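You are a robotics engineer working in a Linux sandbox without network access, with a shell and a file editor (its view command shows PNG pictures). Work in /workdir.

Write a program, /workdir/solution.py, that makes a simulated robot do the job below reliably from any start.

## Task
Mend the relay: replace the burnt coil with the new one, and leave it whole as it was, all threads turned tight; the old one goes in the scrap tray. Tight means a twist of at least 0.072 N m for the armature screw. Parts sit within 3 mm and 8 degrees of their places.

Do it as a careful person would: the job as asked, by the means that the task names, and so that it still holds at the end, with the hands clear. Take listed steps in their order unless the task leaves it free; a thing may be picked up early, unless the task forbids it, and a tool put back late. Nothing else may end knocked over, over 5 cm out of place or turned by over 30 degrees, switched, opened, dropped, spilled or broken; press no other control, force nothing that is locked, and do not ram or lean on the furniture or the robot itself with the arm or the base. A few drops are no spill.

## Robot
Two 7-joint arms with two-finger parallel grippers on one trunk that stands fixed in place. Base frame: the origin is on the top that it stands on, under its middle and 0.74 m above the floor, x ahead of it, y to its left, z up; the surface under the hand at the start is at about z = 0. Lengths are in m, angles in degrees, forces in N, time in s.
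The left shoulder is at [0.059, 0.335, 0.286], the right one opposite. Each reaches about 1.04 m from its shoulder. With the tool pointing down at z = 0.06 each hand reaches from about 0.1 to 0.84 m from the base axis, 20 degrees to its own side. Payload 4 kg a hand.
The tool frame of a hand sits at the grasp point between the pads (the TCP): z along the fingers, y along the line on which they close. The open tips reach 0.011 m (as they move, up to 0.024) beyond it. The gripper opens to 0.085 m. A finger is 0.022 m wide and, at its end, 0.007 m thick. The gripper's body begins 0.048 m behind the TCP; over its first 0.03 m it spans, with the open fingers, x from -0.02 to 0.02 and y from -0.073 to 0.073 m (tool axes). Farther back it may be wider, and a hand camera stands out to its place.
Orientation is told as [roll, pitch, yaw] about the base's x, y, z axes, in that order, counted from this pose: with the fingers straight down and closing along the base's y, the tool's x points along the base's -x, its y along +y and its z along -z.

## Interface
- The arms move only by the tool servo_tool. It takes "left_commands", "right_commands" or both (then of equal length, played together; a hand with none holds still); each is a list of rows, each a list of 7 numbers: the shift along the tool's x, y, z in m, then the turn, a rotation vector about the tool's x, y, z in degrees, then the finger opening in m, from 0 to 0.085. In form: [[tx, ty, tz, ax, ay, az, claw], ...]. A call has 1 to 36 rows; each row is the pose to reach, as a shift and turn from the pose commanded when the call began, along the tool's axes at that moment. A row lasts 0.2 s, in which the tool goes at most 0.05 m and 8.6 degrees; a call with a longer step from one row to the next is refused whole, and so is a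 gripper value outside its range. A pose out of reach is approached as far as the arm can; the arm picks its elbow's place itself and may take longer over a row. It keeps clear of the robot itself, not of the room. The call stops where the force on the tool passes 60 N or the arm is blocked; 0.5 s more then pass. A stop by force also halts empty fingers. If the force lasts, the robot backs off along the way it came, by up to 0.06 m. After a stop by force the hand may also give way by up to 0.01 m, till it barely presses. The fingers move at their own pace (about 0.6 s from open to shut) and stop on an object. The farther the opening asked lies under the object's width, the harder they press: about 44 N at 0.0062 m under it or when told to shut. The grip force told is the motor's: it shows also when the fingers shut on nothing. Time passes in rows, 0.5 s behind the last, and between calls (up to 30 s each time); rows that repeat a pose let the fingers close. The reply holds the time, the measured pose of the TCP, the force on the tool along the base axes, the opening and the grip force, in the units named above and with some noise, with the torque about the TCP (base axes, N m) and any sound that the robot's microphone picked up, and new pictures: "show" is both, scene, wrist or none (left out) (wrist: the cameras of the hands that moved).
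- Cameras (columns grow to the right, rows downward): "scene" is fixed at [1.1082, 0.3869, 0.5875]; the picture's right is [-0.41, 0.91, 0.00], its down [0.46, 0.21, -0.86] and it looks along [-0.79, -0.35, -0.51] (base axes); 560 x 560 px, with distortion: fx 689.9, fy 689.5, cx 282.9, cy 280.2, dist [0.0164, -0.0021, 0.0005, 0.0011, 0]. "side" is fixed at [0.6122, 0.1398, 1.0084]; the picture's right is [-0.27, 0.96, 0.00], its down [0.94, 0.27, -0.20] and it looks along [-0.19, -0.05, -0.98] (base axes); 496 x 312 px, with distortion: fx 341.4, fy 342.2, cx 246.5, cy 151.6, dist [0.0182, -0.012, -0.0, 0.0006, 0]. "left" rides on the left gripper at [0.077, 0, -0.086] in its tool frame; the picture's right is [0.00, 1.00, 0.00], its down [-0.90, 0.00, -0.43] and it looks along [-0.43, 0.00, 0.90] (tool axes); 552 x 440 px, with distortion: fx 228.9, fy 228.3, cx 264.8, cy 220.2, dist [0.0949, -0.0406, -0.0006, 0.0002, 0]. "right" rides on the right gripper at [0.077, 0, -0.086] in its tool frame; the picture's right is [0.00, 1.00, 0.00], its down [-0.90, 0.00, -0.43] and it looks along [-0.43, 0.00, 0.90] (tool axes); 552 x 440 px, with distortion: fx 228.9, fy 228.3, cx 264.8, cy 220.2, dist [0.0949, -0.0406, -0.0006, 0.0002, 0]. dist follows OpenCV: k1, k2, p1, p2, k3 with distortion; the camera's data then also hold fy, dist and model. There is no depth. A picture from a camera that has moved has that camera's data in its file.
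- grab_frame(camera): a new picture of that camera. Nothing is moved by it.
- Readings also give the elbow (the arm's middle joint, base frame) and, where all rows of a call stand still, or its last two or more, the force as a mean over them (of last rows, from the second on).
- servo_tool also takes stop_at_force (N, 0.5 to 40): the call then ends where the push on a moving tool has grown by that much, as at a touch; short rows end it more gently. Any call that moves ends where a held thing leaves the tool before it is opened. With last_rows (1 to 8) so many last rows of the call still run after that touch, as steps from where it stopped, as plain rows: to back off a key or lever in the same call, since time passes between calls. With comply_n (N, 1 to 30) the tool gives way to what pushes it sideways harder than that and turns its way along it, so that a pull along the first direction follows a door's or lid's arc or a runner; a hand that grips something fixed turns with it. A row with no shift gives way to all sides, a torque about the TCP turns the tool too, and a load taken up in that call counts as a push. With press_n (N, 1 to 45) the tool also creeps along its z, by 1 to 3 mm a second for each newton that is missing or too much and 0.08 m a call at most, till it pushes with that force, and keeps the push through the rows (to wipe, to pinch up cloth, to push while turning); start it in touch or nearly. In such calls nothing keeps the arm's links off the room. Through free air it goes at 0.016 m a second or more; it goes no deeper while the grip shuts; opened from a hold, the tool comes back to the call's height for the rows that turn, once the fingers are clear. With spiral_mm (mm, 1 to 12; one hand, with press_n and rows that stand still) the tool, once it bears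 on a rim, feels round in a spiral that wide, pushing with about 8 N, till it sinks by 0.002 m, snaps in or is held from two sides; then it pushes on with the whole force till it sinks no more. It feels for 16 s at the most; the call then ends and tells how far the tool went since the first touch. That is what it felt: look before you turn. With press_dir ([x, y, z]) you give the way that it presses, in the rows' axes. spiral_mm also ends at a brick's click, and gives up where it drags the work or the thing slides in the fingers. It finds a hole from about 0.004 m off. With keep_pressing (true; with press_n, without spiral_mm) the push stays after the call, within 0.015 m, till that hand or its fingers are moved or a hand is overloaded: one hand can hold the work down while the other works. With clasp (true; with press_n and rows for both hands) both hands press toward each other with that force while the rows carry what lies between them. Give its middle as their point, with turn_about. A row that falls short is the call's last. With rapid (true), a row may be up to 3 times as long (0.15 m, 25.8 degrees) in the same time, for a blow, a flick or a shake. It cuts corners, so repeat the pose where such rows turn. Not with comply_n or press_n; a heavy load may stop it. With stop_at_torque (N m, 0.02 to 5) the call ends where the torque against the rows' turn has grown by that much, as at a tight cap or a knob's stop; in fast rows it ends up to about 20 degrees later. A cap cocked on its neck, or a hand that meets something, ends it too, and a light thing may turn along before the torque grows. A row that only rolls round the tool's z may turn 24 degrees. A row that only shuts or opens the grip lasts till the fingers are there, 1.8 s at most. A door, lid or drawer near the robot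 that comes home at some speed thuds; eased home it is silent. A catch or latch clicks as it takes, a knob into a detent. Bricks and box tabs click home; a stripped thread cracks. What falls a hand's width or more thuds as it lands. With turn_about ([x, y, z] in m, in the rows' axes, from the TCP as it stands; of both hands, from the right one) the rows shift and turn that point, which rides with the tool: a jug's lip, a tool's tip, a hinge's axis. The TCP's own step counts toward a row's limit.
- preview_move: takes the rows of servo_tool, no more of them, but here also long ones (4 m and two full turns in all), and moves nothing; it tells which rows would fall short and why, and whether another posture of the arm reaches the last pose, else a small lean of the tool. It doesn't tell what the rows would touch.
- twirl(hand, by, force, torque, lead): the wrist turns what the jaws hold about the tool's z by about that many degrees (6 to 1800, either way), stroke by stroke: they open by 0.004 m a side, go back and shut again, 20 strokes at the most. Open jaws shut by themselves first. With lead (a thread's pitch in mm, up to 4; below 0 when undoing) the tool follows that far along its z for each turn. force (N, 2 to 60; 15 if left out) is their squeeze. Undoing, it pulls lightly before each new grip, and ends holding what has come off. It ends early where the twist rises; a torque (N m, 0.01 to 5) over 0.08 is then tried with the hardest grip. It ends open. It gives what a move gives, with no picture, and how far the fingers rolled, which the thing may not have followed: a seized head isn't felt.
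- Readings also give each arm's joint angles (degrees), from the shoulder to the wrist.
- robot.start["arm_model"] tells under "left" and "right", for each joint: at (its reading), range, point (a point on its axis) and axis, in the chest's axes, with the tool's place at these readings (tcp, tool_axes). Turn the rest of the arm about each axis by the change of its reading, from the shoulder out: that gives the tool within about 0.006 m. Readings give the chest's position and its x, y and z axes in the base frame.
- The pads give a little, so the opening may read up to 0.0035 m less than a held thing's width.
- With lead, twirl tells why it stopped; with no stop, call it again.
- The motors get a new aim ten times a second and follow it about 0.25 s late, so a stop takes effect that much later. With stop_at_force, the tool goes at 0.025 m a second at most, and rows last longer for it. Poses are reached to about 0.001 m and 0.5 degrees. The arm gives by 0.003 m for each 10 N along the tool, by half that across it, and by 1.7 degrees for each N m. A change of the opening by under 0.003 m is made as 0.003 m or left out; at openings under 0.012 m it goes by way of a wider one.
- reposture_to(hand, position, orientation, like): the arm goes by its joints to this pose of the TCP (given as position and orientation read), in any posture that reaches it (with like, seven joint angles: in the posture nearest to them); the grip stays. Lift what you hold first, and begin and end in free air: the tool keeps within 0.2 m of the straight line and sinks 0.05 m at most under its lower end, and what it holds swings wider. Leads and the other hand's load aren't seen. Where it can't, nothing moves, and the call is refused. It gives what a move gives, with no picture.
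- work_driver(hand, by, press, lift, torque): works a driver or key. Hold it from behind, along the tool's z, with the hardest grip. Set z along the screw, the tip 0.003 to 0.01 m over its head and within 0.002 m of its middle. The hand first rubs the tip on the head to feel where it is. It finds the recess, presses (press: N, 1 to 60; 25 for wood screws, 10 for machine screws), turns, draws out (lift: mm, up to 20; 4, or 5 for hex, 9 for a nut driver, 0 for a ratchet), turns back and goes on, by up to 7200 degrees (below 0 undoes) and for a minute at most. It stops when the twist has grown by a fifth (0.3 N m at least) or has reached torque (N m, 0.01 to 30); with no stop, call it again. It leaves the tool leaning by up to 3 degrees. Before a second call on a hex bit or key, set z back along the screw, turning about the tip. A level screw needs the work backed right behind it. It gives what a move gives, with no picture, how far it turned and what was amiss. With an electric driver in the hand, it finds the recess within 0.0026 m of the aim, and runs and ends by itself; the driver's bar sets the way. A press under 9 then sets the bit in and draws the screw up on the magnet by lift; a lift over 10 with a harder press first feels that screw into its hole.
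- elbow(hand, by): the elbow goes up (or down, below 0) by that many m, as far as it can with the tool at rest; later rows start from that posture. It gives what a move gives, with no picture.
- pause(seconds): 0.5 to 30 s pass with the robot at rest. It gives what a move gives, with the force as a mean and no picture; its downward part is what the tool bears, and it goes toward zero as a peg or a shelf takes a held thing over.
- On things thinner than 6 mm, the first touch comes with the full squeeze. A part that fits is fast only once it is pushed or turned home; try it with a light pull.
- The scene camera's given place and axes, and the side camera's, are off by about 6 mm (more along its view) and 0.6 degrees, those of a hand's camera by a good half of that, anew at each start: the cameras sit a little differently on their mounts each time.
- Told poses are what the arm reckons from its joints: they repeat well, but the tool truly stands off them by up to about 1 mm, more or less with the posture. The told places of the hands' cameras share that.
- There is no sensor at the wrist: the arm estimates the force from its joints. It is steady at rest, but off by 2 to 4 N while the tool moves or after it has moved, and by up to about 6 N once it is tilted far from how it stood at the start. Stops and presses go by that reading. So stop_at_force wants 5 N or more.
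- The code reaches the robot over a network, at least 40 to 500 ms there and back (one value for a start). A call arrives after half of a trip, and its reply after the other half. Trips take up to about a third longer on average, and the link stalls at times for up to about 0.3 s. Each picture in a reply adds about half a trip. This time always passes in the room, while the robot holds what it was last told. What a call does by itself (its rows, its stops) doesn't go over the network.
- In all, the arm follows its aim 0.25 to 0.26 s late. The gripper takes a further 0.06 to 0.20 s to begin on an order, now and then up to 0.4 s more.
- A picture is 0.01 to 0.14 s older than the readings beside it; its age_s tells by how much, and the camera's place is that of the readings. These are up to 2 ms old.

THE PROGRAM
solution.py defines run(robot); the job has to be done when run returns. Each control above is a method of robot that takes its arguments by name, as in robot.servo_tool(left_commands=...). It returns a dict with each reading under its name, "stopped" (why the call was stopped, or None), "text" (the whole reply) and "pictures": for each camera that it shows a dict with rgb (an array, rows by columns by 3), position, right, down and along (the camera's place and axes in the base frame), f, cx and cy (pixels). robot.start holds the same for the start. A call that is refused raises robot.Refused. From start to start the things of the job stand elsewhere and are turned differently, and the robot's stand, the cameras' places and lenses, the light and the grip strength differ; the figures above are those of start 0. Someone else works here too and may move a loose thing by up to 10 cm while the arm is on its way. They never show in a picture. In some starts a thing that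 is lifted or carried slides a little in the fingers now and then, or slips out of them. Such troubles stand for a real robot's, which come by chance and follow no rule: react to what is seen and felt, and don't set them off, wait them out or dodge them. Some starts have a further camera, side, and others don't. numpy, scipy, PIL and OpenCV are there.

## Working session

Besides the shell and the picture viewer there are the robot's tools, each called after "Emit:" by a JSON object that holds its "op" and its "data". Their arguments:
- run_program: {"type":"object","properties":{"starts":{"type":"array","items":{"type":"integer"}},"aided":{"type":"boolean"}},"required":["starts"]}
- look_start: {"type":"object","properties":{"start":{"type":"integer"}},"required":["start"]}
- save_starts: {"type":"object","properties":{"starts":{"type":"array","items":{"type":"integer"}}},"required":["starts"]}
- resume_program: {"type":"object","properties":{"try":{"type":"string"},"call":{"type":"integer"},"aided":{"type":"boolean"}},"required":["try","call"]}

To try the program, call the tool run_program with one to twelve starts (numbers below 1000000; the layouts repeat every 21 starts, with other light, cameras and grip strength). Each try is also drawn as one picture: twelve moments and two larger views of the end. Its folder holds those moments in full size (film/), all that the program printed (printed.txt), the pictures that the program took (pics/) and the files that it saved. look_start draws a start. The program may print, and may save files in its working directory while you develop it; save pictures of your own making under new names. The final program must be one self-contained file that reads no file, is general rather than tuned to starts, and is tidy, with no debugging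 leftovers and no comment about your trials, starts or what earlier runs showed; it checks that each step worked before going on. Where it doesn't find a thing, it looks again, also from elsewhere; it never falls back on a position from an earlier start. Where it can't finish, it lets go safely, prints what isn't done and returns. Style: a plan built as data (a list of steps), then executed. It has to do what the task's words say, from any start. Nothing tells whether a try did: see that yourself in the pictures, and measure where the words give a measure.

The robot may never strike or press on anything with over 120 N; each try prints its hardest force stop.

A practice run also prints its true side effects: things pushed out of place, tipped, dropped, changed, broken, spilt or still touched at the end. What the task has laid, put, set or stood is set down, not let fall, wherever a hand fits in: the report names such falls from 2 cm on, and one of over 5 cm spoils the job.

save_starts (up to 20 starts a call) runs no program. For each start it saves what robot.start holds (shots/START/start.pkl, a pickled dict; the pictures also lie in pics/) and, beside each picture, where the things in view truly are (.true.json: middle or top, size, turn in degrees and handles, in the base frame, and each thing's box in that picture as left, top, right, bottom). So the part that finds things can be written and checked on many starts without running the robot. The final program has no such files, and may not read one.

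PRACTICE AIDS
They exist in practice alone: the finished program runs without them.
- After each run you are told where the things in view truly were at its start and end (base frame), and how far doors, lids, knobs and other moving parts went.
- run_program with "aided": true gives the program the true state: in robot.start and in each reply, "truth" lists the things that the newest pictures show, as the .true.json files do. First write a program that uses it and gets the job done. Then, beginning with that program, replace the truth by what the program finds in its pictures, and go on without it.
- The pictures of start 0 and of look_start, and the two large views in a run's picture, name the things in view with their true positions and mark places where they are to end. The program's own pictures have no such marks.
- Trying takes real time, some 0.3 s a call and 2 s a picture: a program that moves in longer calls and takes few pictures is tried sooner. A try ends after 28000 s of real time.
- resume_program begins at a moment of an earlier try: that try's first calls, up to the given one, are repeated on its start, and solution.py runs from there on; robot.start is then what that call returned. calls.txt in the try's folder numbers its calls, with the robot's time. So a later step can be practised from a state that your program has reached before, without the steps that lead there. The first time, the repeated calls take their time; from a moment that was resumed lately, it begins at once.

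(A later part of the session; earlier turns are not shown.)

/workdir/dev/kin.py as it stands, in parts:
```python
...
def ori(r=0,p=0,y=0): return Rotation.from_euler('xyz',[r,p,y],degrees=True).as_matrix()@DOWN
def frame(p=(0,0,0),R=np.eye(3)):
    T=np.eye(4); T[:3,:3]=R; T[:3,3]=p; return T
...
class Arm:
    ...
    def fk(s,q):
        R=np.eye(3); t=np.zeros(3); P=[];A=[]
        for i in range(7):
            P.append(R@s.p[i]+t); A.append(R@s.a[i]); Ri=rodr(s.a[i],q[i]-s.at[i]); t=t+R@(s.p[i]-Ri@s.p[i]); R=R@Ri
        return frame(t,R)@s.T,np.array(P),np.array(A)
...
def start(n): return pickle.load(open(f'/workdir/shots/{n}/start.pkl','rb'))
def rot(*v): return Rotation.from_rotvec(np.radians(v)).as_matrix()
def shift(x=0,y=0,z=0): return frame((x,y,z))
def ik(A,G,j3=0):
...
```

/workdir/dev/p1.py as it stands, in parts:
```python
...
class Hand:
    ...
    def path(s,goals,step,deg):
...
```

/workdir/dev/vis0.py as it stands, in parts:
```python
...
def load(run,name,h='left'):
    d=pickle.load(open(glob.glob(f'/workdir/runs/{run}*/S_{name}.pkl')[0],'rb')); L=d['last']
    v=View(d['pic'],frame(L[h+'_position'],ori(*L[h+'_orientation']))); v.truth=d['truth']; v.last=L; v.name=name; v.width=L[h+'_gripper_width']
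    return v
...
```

View /workdir/start0/pics/000_scene.png

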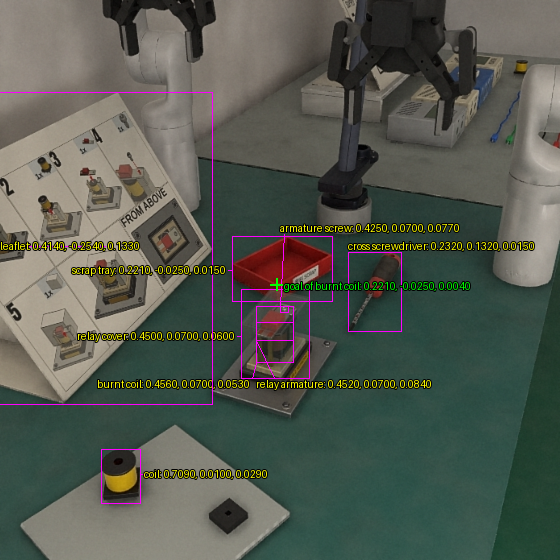

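```bash
cd /workdir && grep -v "hardest press\|stops so far" runs/020_start16/printed.txt | cut -c1-260 | head -70; python -c "
import sys; sys.path.insert(0,'dev')
from kin import *
s=start(0); print(s['arm_model']['left']['range']); print([k for k in s.keys()])
for n in range(20):
    s=start(n); print(n,s['left_position'],s['left_orientation'],s['right_position'],s['right_orientation'],list(s['pictures']))
"
```

```text
[1 t4.0 survey] park right [0.27, -0.3, 0.4199] [0.2, 0.0, -90.1] F [0.3, -0.5, 0.4] Tz 0.11 w 0.0853 q [-29.5, -15.4, -24.4, 96.9, -6.4, 97.0, 95.0] el [-0.0429, -0.2789, 0.6911]
[13 t34.4 cover_off] grip relay cover left [0.5004, 0.0698, 0.0757] [-0.1, -0.1, -0.1] F [0.3, 0.0, 1.0] Tz -0.02 w 0.0548 q [0.6, 55.8, -55.7, 89.7, 50.5, 62.3, 110.7] el [0.4051, 0.3352, 0.5258]
[14 t35.1 cover_off] INHAND relay cover left [ 0.4  0.2 15.7]  yaw 180.0 tilt 0
[15 t36.8 cover_off] TEXT ['heard: pop']
[15 t36.8 cover_off] lifted left [0.5005, 0.0705, 0.0849] [-0.1, -0.1, -0.1] F [-0.9, -1.7, 0.9] Tz 0.0 w 0.0548 q [0.3, 55.0, -56.3, 89.4, 49.8, 63.2, 111.2] el [0.4019, 0.336, 0.531]
[19 t47.2 cover_off] down 0.0005 True left [0.5704, 0.2697, 0.0515] [-0.2, -0.1, 0.0] F [1.4, -1.6, 1.6] Tz 0.07 w 0.0548 q [-23.2, 59.0, -56.0, 90.0, 54.0, 61.2, 132.5] el [0.3859, 0.4791, 0.5069]
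[21 t50.1 cover_off] TRUE relay cover [0.57, 0.269, 0.036] 180.0 0 [0.0, 0.072]
[24 t59.0 undo] over driver right [0.1482, 0.1653, 0.1659] [0.1, 0.1, 170.1] F [-0.4, -0.7, -0.4] Tz 0.09 w 0.0853 q [-71.5, -44.0, -124.0, 85.9, -37.6, 70.4, -57.1] el [-0.049, -0.0539, 0.5849]
[28 t65.0 undo] grip cross screwdriver right [0.1483, 0.1655, 0.0258] [0.1, 0.2, 170.0] F [-1.2, -1.1, 0.3] Tz 0.17 w 0.0276 q [-80.4, -51.5, -142.5, 93.3, -38.9, 49.0, -56.1] el [-0.0122, -0.006, 0.5451]
[29 t66.7 undo] INHAND cross screwdriver right [18.5  0.8 10.1]  yaw -10.0 tilt 0
[29 t66.7 undo] lifted right [0.1479, 0.166, 0.036] [0.1, 0.2, 170.0] F [-0.5, -1.1, -1.8] Tz -0.14 w 0.0276 q [-79.9, -50.6, -141.7, 93.0, -38.3, 50.3, -56.6] el [-0.014, -0.0098, 0.55]
[33 t75.2 undo] give right [0.3302, 0.1102, 0.19] [-0.1, -44.9, 110.4] F [2.2, 0.6, -0.8] Tz 0.52 w 0.0276 q [-121.6, -35.9, -139.9, 108.1, -75.9, 71.5, -47.4] el [0.177, -0.1079, 0.6241]
[34 t77.8 undo] pre take left [0.2934, 0.2105, 0.2907] [-41.3, -0.1, 20.0] F [0.7, -2.4, 1.3] Tz -0.38 w 0.0504 q [-97.8, 45.2, -122.8, 134.0, 12.2, 42.3, 129.6] el [0.005, 0.6202, 0.5861]
[41 t86.8 undo] taken left [0.3169, 0.1474, 0.216] [-41.6, -0.1, 19.9] F [-0.8, 0.2, 0.4] Tz -0.28 w 0.0291 q [-72.4, 35.4, -97.9, 142.8, 14.3, 13.9, 129.2] el [0.1201, 0.5611, 0.6332]
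[42 t88.2 undo] INHAND cross screwdriver left [ 0.  -3.7 66.2]  yaw -69.0 tilt 45
[48 t105.7 undo] SHORT right [0.0607 0.0103 0.0098] [-0.6056 -1.3107 40.3892] [-89.9, 15.6, -130.0, 95.4, 13.1, 95.5, 9.6] stopped in row 28 (right hand): the arm was blocked (upper arm on something outside); the commanded pose is now the measured one
[48 t105.7 undo] park right [0.2803, -0.2393, 0.4102] [1.0, -1.0, -130.4] F [-0.8, -0.7, -0.2] Tz -0.09 w 0.0604 q [-89.9, 15.6, -130.0, 95.4, 13.1, 95.5, 9.6] el [0.0439, -0.4391, 0.692]
[59 t131.0 undo] stroke 0 k0 settle 3 0.5 L0.1683 touch [ 0.1 -0.  81.7] end [-0.2 -0.1 81.1] d 116.0 top 0.084 F [0.4, -0.1, 3.6] Tz -0.06 q [-91.4, -8.3] 
[70 t148.9 undo] no touch [0.4753 0.0698 0.0811]
[77 t162.7 undo] stroke 2 k1 settle 3 0.9 L0.1677 touch [-0.5 -0.1 82.8] end [ 0.6  0.4 82.3] d 178.0 top 0.085 F [0.3, -1.9, 3.3] Tz -0.06 q [-89.1, -7.2] 
[87 t184.7 undo] stroke 3 k1 settle 3 0.7 L0.1682 touch [-0.9 -0.3 82.6] end [ 0.8  0.5 82. ] d 180.0 top 0.085 F [-0.1, -4.0, 4.8] Tz -0.09 q [-88.4, -6.4] 
[97 t206.6 undo] stroke 4 k1 settle 3 1.1 L0.1678 touch [-0.5 -0.2 82.4] end [ 0.8  0.3 83. ] d 180.0 top 0.085 F [0.1, -2.7, 3.9] Tz -0.04 q [-86.9, -6.1] 
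[105 t226.4 undo] stroke 5 k1 settle 2 0.3 L0.1681 touch [-0.5  0.  82.8] end [ 0.5  0.4 82.9] d 179.0 top 0.086 F [-2.3, -2.1, 6.5] Tz 0.12 q [-86.4, -5.8] 
[114 t247.5 undo] stroke 6 k1 settle 3 0.3 L0.1683 touch [-0.4 -0.2 82.7] end [ 0.7  0.4 83. ] d 180.0 top 0.086 F [-0.8, -1.1, 3.5] Tz 0.03 q [-85.8, -5.6] 
[125 t270.4 undo] stroke 7 k1 settle 3 0.8 L0.1681 touch [-0.6 -0.4 83.3] end [ 0.5  0.2 83.7] d 179.0 top 0.087 F [-0.6, -1.4, 6.1] Tz -0.04 q [-85.7, -5.6] 
[135 t292.7 undo] stroke 8 k1 settle 3 0.4 L0.1678 touch [-0.8 -0.3 84.1] end [ 0.5  0.1 84.4] d 179.0 top 0.087 F [0.3, -3.2, 5.7] Tz -0.09 q [-85.4, -5.0] 
[144 t309.0 undo] no touch [0.4745 0.0698 0.0841]
[147 t314.1 undo] no touch [0.4766 0.0703 0.0837]
[153 t322.6 undo] no touch [0.4748 0.071  0.0839]
[159 t331.1 undo] no touch [0.4753 0.069  0.0833]
[166 t344.6 undo] stroke 13 k5 settle 3 0.4 L0.1683 touch [-1.5 -0.6 84.4] end [ 1.7  0.7 84.2] d 176.0 top 0.087 F [0.3, 0.8, 5.3] Tz -0.08 q [-85.0, -5.3] 
[176 t367.1 undo] stroke 14 k5 settle 3 1.0 L0.1686 touch [-1.5 -0.5 83.9] end [ 1.3  0.5 84.6] d 179.0 top 0.088 F [0.4, -0.9, 4.9] Tz -0.02 q [-85.1, -5.4] 
[186 t389.3 undo] stroke 15 k5 settle 3 0.8 L0.1686 touch [-1.5 -0.5 84.9] end [ 1.5  0.4 84.7] d 180.0 top 0.088 F [-0.3, -1.1, 5.0] Tz 0.04 q [-85.1, -5.1] 
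[196 t411.2 undo] stroke 16 k5 settle 3 0.5 L0.1678 touch [-1.1 -0.5 85.8] end [ 1.4  0.3 86. ] d 180.0 top 0.089 F [0.9, -1.9, 5.7] Tz 0.04 q [-85.4, -5.6] 
[206 t433.1 undo] stroke 17 k5 settle 3 0.4 L0.1678 touch [-0.6 -0.3 87. ] end [ 0.9  0.7 86.3] d 94.0 top 0.089 F [-0.4, -1.4, 6.7] Tz -0.02 q [-85.0, -5.1] 
[216 t455.4 undo] stroke 18 k5 settle 3 0.4 L0.1680 touch [-0.7  0.2 86. ] end [ 1.   0.6 85.8] d 180.0 top 0.089 F [0.0, -1.6, 5.7] Tz 0.09 q [-85.0, -5.2] 
[225 t471.8 undo] no touch [0.4746 0.0694 0.0858]
[229 t482.0 undo] stroke 20 k6 settle 1 0.3 L0.1682 touch [-0.  -0.3 88.8] end [-2.2 -0.8 86.7] d 128.0 top 0.089 F [-0.6, -3.4, 5.1] Tz -0.1 q [-85.7, -5.9] 
[237 t498.4 undo] offer left [0.3157, 0.1478, 0.2166] [-41.4, 0.1, 19.9] F [-0.3, -2.4, 1.2] Tz -0.22 w 0.0291 q [-116.1, -40.9, -70.4, 142.8, -66.1, 97.7, -119.9] el [0.1742, 0.074, 0.5999]
[241 t508.5 undo] back right [0.3298, 0.1099, 0.1899] [-0.2, -45.1, 110.3] F [1.4, 0.1, -0.1] Tz 0.52 w 0.0272 q [-121.7, -35.7, -140.0, 108.5, -76.2, 71.3, -47.0] el [0.1769, -0.1088, 0.625]
[245 t515.2 undo] SHORT right [ 0.1262  0.0153 -0.0159] [ 19.8101 -23.3652  39.1886] [-103.1, -30.9, -136.9, 107.3, -62.9, 57.1, -49.8] None
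[246 t516.0 undo] SHORT right [ 0.1257  0.0154 -0.1434] [ 19.7513 -23.5219  38.8028] [-103.3, -31.0, -137.0, 107.2, -62.9, 57.4, -49.3] None
[247 t521.3 undo] down 0.1309 False right [0.269, 0.1285, 0.1569] [-11.3, -28.0, 133.1] F [1.5, -0.4, 0.2] Tz 0.38 w 0.0272 q [-104.1, -33.6, -137.9, 108.9, -66.7, 56.0, -44.9] el [0.1021, -0.0969, 0.634]
[249 t524.0 undo] MOVED cross screwdriver [0.398 0.141 0.016] -> [0.402 0.14  0.015] yaw -107.0 tilt 0
[249 t524.0 undo] TRUE cross screwdriver [0.402, 0.14, 0.015] -107.0 0 [0.0, 0.031]
[250 t524.7 undo] SHORT right [ 0.135   0.0397 -0.0413] [ 19.1978 -21.9944  37.319 ] [-102.5, -27.0, -134.0, 107.2, -57.1, 59.6, -50.9] None
[251 t525.7 undo] SHORT right [0.4015 0.0041 0.21  ] [ 36.2663   0.7586 134.1142] [-102.1, -26.8, -133.7, 106.8, -56.2, 59.9, -51.2] None
[252 t528.8 armature_off] SHORT left [-0.0018  0.0129 -0.0074] [-0.199  -0.4005  0.2993] [-120.0, -45.5, -118.6, 84.5, -40.5, 73.8, -174.5] None
[253 t530.1 armature_off] SHORT left [ 0.0059  0.0131 -0.025 ] [-0.199  -0.4005  0.2993] [-120.1, -45.5, -118.5, 84.5, -40.5, 73.8, -174.4] None
[254 t530.9 armature_off] SHORT left [ 0.0059  0.0131 -0.063 ] [-0.199  -0.4005  0.2993] [-120.1, -45.5, -118.5, 84.5, -40.5, 73.8, -174.4] None
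[255 t532.3 armature_off] SHORT left [ 0.0051  0.0123 -0.068 ] [-0.199  -0.4005  0.2993] [-120.8, -45.4, -120.5, 84.8, -39.8, 72.3, -175.0] None
Traceback (most recent call last):
  File "solution.py", line 300, in run
    j.k.tag=step; j.retry(getattr(j,step),name)
                  ~~~~~~~^^^^^^^^^^^^^^^^^^^^^^
  File "solution.py", line 146, in retry
    try: return f()
                ~^^
  File "solution.py", line 234, in armature_off
    s.take(n,G,.045,.022,.022)
    ~~~~~~^^^^^^^^^^^^^^^^^^^^
  File "solution.py", line 133, in take
    h.move(G@shift(z=-.012),step=.02); h.move(G,step=.006,still=1); h.settle(G,tol=.0005)
                                                                    ~~~~~~~~^^^^^^^^^^^^^
  File "solution.py", line 93, in settle
    s.send([frame(s.pose[:3,:3].T@e)]*3)
[[-175.0, 175.0], [-126.0, 126.0], [-175.0, 175.0], [2.0, 145.0], [-175.0, 175.0], [-117.0, 117.0], [-175.0, 175.0]]
['stopped', 'text', 'time_s', 'left_position', 'left_orientation', 'left_wrist_force', 'left_wrist_torque', 'left_gripper_width', 'left_finger_force', 'left_joint angles', 'left_elbow', 'right_position', 'right_orientation', 'right_wrist_force', 'right_wrist_torque', 'right_gripper_width', 'right_finger_force', 'right_joint angles', 'right_elbow', 'chest position', 'chest axes', 'pictures', 'arm_model']
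0 [0.4151, 0.198, 0.3481] [0.1, 0.0, -0.3] [0.3539, -0.1277, 0.379] [0.0, 0.0, 0.0] ['scene', 'right', 'left', 'side']
1 [0.4141, 0.1997, 0.3787] [0.0, 0.0, 0.0] [0.3688, -0.0759, 0.3532] [0.0, 0.0, -0.1] ['scene', 'right', 'left', 'side']
2 [0.4613, 0.2876, 0.3258] [0.0, -0.1, 0.0] [0.4508, -0.0886, 0.2731] [0.0, 0.0, 0.0] ['scene', 'right', 'left', 'side']
3 [0.474, 0.2654, 0.3285] [0.0, 0.0, -0.1] [0.442, -0.1271, 0.3197] [0.0, 0.0, 0.0] ['scene', 'right', 'left', 'side']
4 [0.3798, 0.2601, 0.3495] [0.0, -0.1, 0.1] [0.3627, -0.0998, 0.3454] [0.0, 0.0, 0.0] ['scene', 'right', 'left', 'side']
5 [0.46, 0.2893, 0.3776] [0.0, 0.0, 0.0] [0.3682, -0.0746, 0.3751] [0.0, 0.1, -0.1] ['scene', 'right', 'left', 'side']
6 [0.4813, 0.2528, 0.2905] [0.0, 0.1, 0.1] [0.4432, -0.1204, 0.2764] [0.0, 0.0, 0.0] ['scene', 'right', 'left', 'side']
7 [0.4357, 0.3251, 0.2851] [-0.1, 0.0, 0.0] [0.4325, -0.155, 0.3085] [0.0, 0.1, -0.1] ['scene', 'right', 'left', 'side']
8 [0.4131, 0.2005, 0.3583] [-0.1, 0.0, -0.3] [0.4493, -0.0965, 0.3203] [-0.1, 0.0, 0.0] ['scene', 'right', 'left', 'side']
9 [0.415, 0.3516, 0.3415] [0.0, -0.1, 0.0] [0.3643, -0.0933, 0.3363] [0.0, 0.0, 0.0] ['scene', 'right', 'left', 'side']
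10 [0.4595, 0.2898, 0.3237] [0.1, 0.0, 0.0] [0.4291, -0.1652, 0.3274] [0.0, 0.0, -0.1] ['scene', 'right', 'left', 'side']
11 [0.3999, 0.2264, 0.355] [0.0, 0.0, -0.1] [0.374, -0.0423, 0.3177] [0.0, 0.0, -0.1] ['scene', 'right', 'left', 'side']
12 [0.3911, 0.2415, 0.3043] [0.0, -0.1, -0.1] [0.455, -0.0647, 0.2772] [0.0, 0.1, 0.0] ['scene', 'right', 'left', 'side']
13 [0.3815, 0.2555, 0.3626] [-0.1, 0.1, 0.0] [0.4436, -0.1208, 0.2889] [0.0, -0.1, 0.1] ['scene', 'right', 'left', 'side']
14 [0.4027, 0.2202, 0.3745] [0.1, 0.1, -0.1] [0.3669, -0.0818, 0.357] [0.0, 0.0, 0.0] ['scene', 'right', 'left', 'side']
15 [0.3593, 0.2866, 0.3587] [0.1, -0.1, -0.1] [0.4482, -0.1033, 0.3192] [0.0, 0.0, -0.1] ['scene', 'right', 'left', 'side']
16 [0.3858, 0.2503, 0.3328] [0.0, 0.0, 0.0] [0.4319, -0.1584, 0.3547] [0.1, 0.0, 0.0] ['scene', 'right', 'left', 'side']
17 [0.3303, 0.1793, 0.3681] [-0.1, 0.0, 0.0] [0.4375, -0.1418, 0.3209] [0.0, 0.0, 0.0] ['scene', 'right', 'left', 'side']
18 [0.4207, 0.1855, 0.3728] [0.0, 0.1, -0.1] [0.4342, -0.1524, 0.2773] [0.1, -0.1, -0.1] ['scene', 'right', 'left', 'side']
19 [0.5128, 0.3545, 0.3239] [0.0, 0.0, 0.0] [0.355, -0.1247, 0.3742] [0.1, 0.0, -0.1] ['scene', 'right', 'left', 'side']
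```

```bash
cd /workdir && python -c "
import json,glob
for n in range(20):
    T={}
    for f in glob.glob(f'shots/{n}/pics/*.true.json'):
        for t in json.load(open(f))['things']:
            if 'centre' in t: T[t['name']]=t
    f=lambda k: (T[k]['centre'][:2],T[k]['yaw']) if k in T else None
    print(n,f('relay cover')[0],'drv',f('cross screwdriver'),'tray',f('scrap tray'),'coil',T['coil']['centre'],T['coil']['yaw'],T['coil']['tilt'],'leaf',f('leaflet'),set(T)-{'relay cover','cross screwdriver','scrap tray','coil','leaflet','relay armature','armature screw','burnt coil'} or '')
"; cat montage.py
```

```text
0 [0.45, 0.07] drv ([0.232, 0.132], 0.0) tray ([0.221, -0.025], 161.0) coil [0.709, 0.01, 0.029] -149.0 0 leaf ([0.414, -0.254], -177.0) 
1 [0.5, 0.07] drv ([0.188, 0.196], -14.0) tray ([0.178, 0.007], 171.0) coil [0.71, 0.095, 0.029] 120.0 0 leaf ([0.401, -0.2], 170.0) 
2 [0.5, 0.07] drv ([0.23, 0.053], -6.0) tray ([0.242, -0.063], -178.0) coil [0.681, 0.166, 0.021] 48.0 0 leaf ([0.59, -0.188], -177.0) {'kitting board'}
3 [0.55, 0.07] drv ([0.243, 0.083], -11.0) tray ([0.28, -0.044], 174.0) coil [0.825, 0.22, 0.029] -122.0 0 leaf ([0.654, -0.182], -161.0) 
4 [0.55, 0.12] drv ([0.332, 0.174], -36.0) tray ([0.31, -0.008], -167.0) coil [0.864, 0.262, 0.024] 140.0 16 leaf ([0.669, -0.081], 176.0) 
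5 [0.5, 0.12] drv None tray ([0.229, -0.014], -163.0) coil [0.692, 0.152, 0.029] 61.0 0 leaf ([0.63, -0.154], 163.0) 
6 [0.55, 0.07] drv ([0.314, 0.207], 15.0) tray ([0.232, 0.01], -170.0) coil [0.691, 0.051, 0.021] -112.0 0 leaf ([0.436, -0.235], -168.0) 
7 [0.5, 0.07] drv ([0.228, 0.203], -25.0) tray ([0.329, -0.003], 169.0) coil [0.843, 0.182, 0.021] -175.0 0 leaf ([0.46, -0.241], -166.0) 
8 [0.5, 0.07] drv ([0.31, 0.224], -34.0) tray ([0.238, -0.035], 150.0) coil [0.764, 0.204, 0.024] 30.0 16 leaf ([0.572, -0.239], -166.0) 
9 [0.4, 0.07] drv ([0.167, 0.129], -12.0) tray ([0.14, 0.002], 166.0) coil [0.79, 0.258, 0.021] -97.0 0 leaf ([0.406, -0.237], -165.0) 
10 [0.5, 0.07] drv ([0.286, 0.162], 32.0) tray ([0.195, -0.072], 177.0) coil [0.647, -0.001, 0.029] -1.0 0 leaf ([0.494, -0.228], 177.0) 
11 [0.55, 0.12] drv ([0.217, 0.202], -14.0) tray ([0.369, 0.051], 170.0) coil [0.875, 0.126, 0.029] -85.0 0 leaf ([0.475, -0.143], -178.0) 
12 [0.45, 0.07] drv ([0.201, 0.111], 11.0) tray ([0.135, 0.002], -175.0) coil [0.753, 0.167, 0.029] 152.0 0 leaf ([0.402, -0.194], 173.0) {'kitting board'}
13 [0.5, 0.07] drv ([0.314, 0.136], 29.0) tray ([0.187, -0.031], -167.0) coil [0.593, 0.078, 0.024] -111.0 16 leaf ([0.481, -0.242], 170.0) 
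14 [0.5, 0.07] drv ([0.155, 0.167], 24.0) tray ([0.288, -0.022], -164.0) coil [0.624, 0.076, 0.021] 51.0 0 leaf ([0.458, -0.235], -175.0) 
15 [0.5, 0.12] drv ([0.294, 0.24], -35.0) tray ([0.325, 0.039], -172.0) coil [0.794, 0.16, 0.029] -53.0 0 leaf ([0.447, -0.178], 176.0) 
16 [0.5, 0.07] drv ([0.167, 0.162], -10.0) tray ([0.256, -0.057], 175.0) coil [0.926, 0.057, 0.021] -133.0 0 leaf ([0.538, -0.247], 176.0) 
17 [0.4, 0.07] drv None tray ([0.178, -0.118], -178.0) coil [0.812, 0.11, 0.024] -122.0 16 leaf ([0.533, -0.209], -178.0) 
18 [0.55, 0.07] drv ([0.289, 0.162], -17.0) tray ([0.219, 0.009], 174.0) coil [0.826, 0.061, 0.029] -95.0 0 leaf ([0.45, -0.2], 179.0) 
19 [0.5, 0.07] drv None tray ([0.254, 0.007], -172.0) coil [0.813, 0.035, 0.029] 101.0 0 leaf ([0.483, -0.224], -179.0) 
import sys,cv2,numpy as np
def montage(ims,cols,labels=None):
    h=max(i.shape[0] for i in ims); w=max(i.shape[1] for i in ims)
    rows=(len(ims)+cols-1)//cols
    M=np.zeros((rows*h,cols*w,3),np.uint8)
    for k,i in enumerate(ims):
        r,c=divmod(k,cols); M[r*h:r*h+i.shape[0],c*w:c*w+i.shape[1]]=i
        if labels: cv2.putText(M,str(labels[k]),(c*w+4,r*h+18),0,0.6,(0,255,255),2)
    return M
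if __name__=='__main__':
    out=sys.argv[1]; cols=int(sys.argv[2]); sc=float(sys.argv[3])
    ims=[cv2.resize(cv2.imread(f),None,fx=sc,fy=sc,interpolation=cv2.INTER_CUBIC if sc>1 else cv2.INTER_AREA) for f in sys.argv[4:]]
    cv2.imwrite(out,montage(ims,cols,[f.split('/')[-1][:-4] for f in sys.argv[4:]]))
```

```bash
cd /workdir && cat > /tmp/ho.py <<'E'
import sys; sys.path.insert(0,'dev')
from kin import *
s=start(0); L=Arm(s,'left'); R=Arm(s,'right')
def show(A,G,tag):
    q,e=ik(A,G); T,P,_=A.fk(q); print('  ',tag,np.degrees(q).round(0),round(e,4),'el',P[3].round(2))
for H in [(.35,.22,.15),(.35,.27,.15),(.33,.22,.15),(.31,.22,.15)]:
  for phi in (0,-10,10):
    print(H,phi)
    give=frame(H,rot(0,0,phi)@rot(45,0,0)@ori(0,0,90)); d=give[:3,0]; z=give[:3,2]
    take=frame(np.array(H)+.0125*z-.047*d,np.array([-np.cross(z,d),-z,d]).T)
    show(R,give,'give'); show(R,give@shift(.06,0,-.07),'look'); show(L,take,'take'); show(L,take@shift(z=-.1),'pre ')
E
python /tmp/ho.py
```

```text
(0.35, 0.22, 0.15) 0
   give [ 49.  37.   0. 107. -91.  28. -57.] 0.0 el [ 0.23 -0.14  0.62]
   look [ 39.  31.   0. 119. -93.  33. -46.] 0.0 el [ 0.23 -0.2   0.65]
   take [-28.  25.   0. 127. -45.  63.  61.] 0.0 el [0.21 0.42 0.67]
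   pre  [-38.  19.   0. 115. -35.  79.  55.] 0.0 el [0.17 0.42 0.68]
(0.35, 0.22, 0.15) -10
   give [  53.   35.    0.  111. -112.   20.  -47.] 0.0 el [ 0.21 -0.14  0.63]
   look [  46.   28.    0.  125. -118.   27.  -34.] 0.0 el [ 0.2  -0.19  0.66]
   take [-24.  28.   0. 120. -39.  67.  61.] 0.0 el [0.24 0.41 0.66]
   pre  [-32.  24.   0. 107. -32.  84.  56.] 0.0 el [0.2  0.43 0.67]
(0.35, 0.22, 0.15) 10
   give [ 45.  40.   0. 101. -77.  36. -61.] 0.0 el [ 0.25 -0.14  0.61]
   look [ 35.  35.   0. 110. -76.  41. -52.] 0.0 el [ 0.26 -0.2   0.63]
   take [-31.  21.   0. 134. -51.  58.  62.] 0.0 el [0.19 0.41 0.68]
   pre  [-43.  14.   0. 123. -38.  75.  54.] 0.0 el [0.13 0.4  0.69]
(0.35, 0.27, 0.15) 0
   give [ 53.  40.   0.  99. -85.  26. -67.] 0.0 el [ 0.23 -0.12  0.61]
   look [ 45.  34.   0. 112. -92.  30. -52.] 0.0 el [ 0.23 -0.17  0.64]
   take [-35.  27.   0. 122. -39.  67.  62.] 0.0 el [0.21 0.44 0.66]
   pre  [-43.  23.   0. 109. -31.  84.  57.] 0.0 el [0.18 0.45 0.67]
(0.35, 0.27, 0.15) -10
   give [  57.   39.    0.  103. -103.   17.  -59.] 0.0 el [ 0.21 -0.11  0.61]
   look [  51.   31.    0.  118. -117.   23.  -40.] 0.0 el [ 0.2  -0.16  0.65]
   take [-31.  30.   0. 115. -34.  72.  63.] 0.0 el [0.24 0.44 0.65]
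   pre  [-38.  27.   0. 101. -28.  88.  58.] 0.0 el [0.21 0.45 0.66]
(0.35, 0.27, 0.15) 10
   give [ 49.  43.   0.  93. -73.  35. -70.] 0.0 el [ 0.25 -0.12  0.59]
   look [ 40.  37.   0. 104. -75.  39. -59.] 0.0 el [ 0.26 -0.17  0.62]
   take [-39.  24.   0. 129. -44.  62.  63.] 0.0 el [0.19 0.44 0.67]
   pre  [-49.  18.   0. 117. -34.  79.  56.] 0.0 el [0.14 0.43 0.69]
(0.33, 0.22, 0.15) 0
   give [ 51.  36.   0. 109. -96.  27. -54.] 0.0 el [ 0.22 -0.14  0.63]
   look [ 41.  30.   0. 121. -97.  32. -42.] 0.0 el [ 0.22 -0.2   0.65]
   take [-29.  23.   0. 130. -44.  62.  63.] 0.0 el [0.2  0.42 0.67]
   pre  [-40.  18.   0. 118. -34.  79.  56.] 0.0 el [0.15 0.42 0.69]
(0.33, 0.22, 0.15) -10
   give [  55.   34.    0.  113. -118.   20.  -42.] 0.0 el [ 0.2  -0.14  0.63]
   look [  48.   27.    0.  128. -123.   26.  -30.] 0.0 el [ 0.19 -0.19  0.66]
   take [-25.  26.   0. 123. -39.  67.  63.] 0.0 el [0.23 0.41 0.66]
   pre  [-34.  22.   0. 110. -31.  83.  57.] 0.0 el [0.19 0.42 0.68]
(0.33, 0.22, 0.15) 10
   give [ 47.  38.   0. 104. -80.  35. -59.] 0.0 el [ 0.24 -0.14  0.62]
   look [ 37.  33.   0. 113. -79.  40. -50.] 0.0 el [ 0.25 -0.2   0.64]
   take [-33.  20.   0. 137. -50.  58.  64.] 0.0 el [0.18 0.41 0.68]
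   pre  [-46.  13.   0. 125. -36.  76.  56.] 0.0 el [0.12 0.4  0.7 ]
(0.31, 0.22, 0.15) 0
   give [  53.   35.    0.  112. -101.   26.  -50.] 0.0 el [ 0.21 -0.14  0.63]
   look [  44.   29.    0.  124. -102.   32.  -39.] 0.0 el [ 0.21 -0.19  0.66]
   take [-31.  22.   0. 133. -43.  61.  65.] 0.0 el [0.19 0.42 0.68]
   pre  [-42.  16.   0. 120. -32.  79.  58.] 0.0 el [0.14 0.41 0.69]
(0.31, 0.22, 0.15) -10
   give [  58.   33.    0.  115. -125.   19.  -37.] 0.0 el [ 0.19 -0.14  0.64]
   look [  51.   26.    0.  130. -129.   26.  -26.] 0.0 el [ 0.18 -0.19  0.66]
   take [-27.  25.   0. 126. -39.  66.  65.] 0.0 el [0.22 0.41 0.67]
   pre  [-35.  21.   0. 113. -30.  83.  59.] 0.0 el [0.18 0.42 0.68]
(0.31, 0.22, 0.15) 10
   give [ 49.  37.   0. 106. -84.  34. -57.] 0.0 el [ 0.23 -0.14  0.62]
   look [ 39.  32.   0. 116. -82.  39. -48.] 0.0 el [ 0.24 -0.19  0.64]
   take [-36.  19.   0. 139. -49.  57.  66.] 0.0 el [0.17 0.41 0.68]
   pre  [-49.  11.   0. 127. -35.  76.  58.] 0.0 el [0.11 0.39 0.7 ]
```

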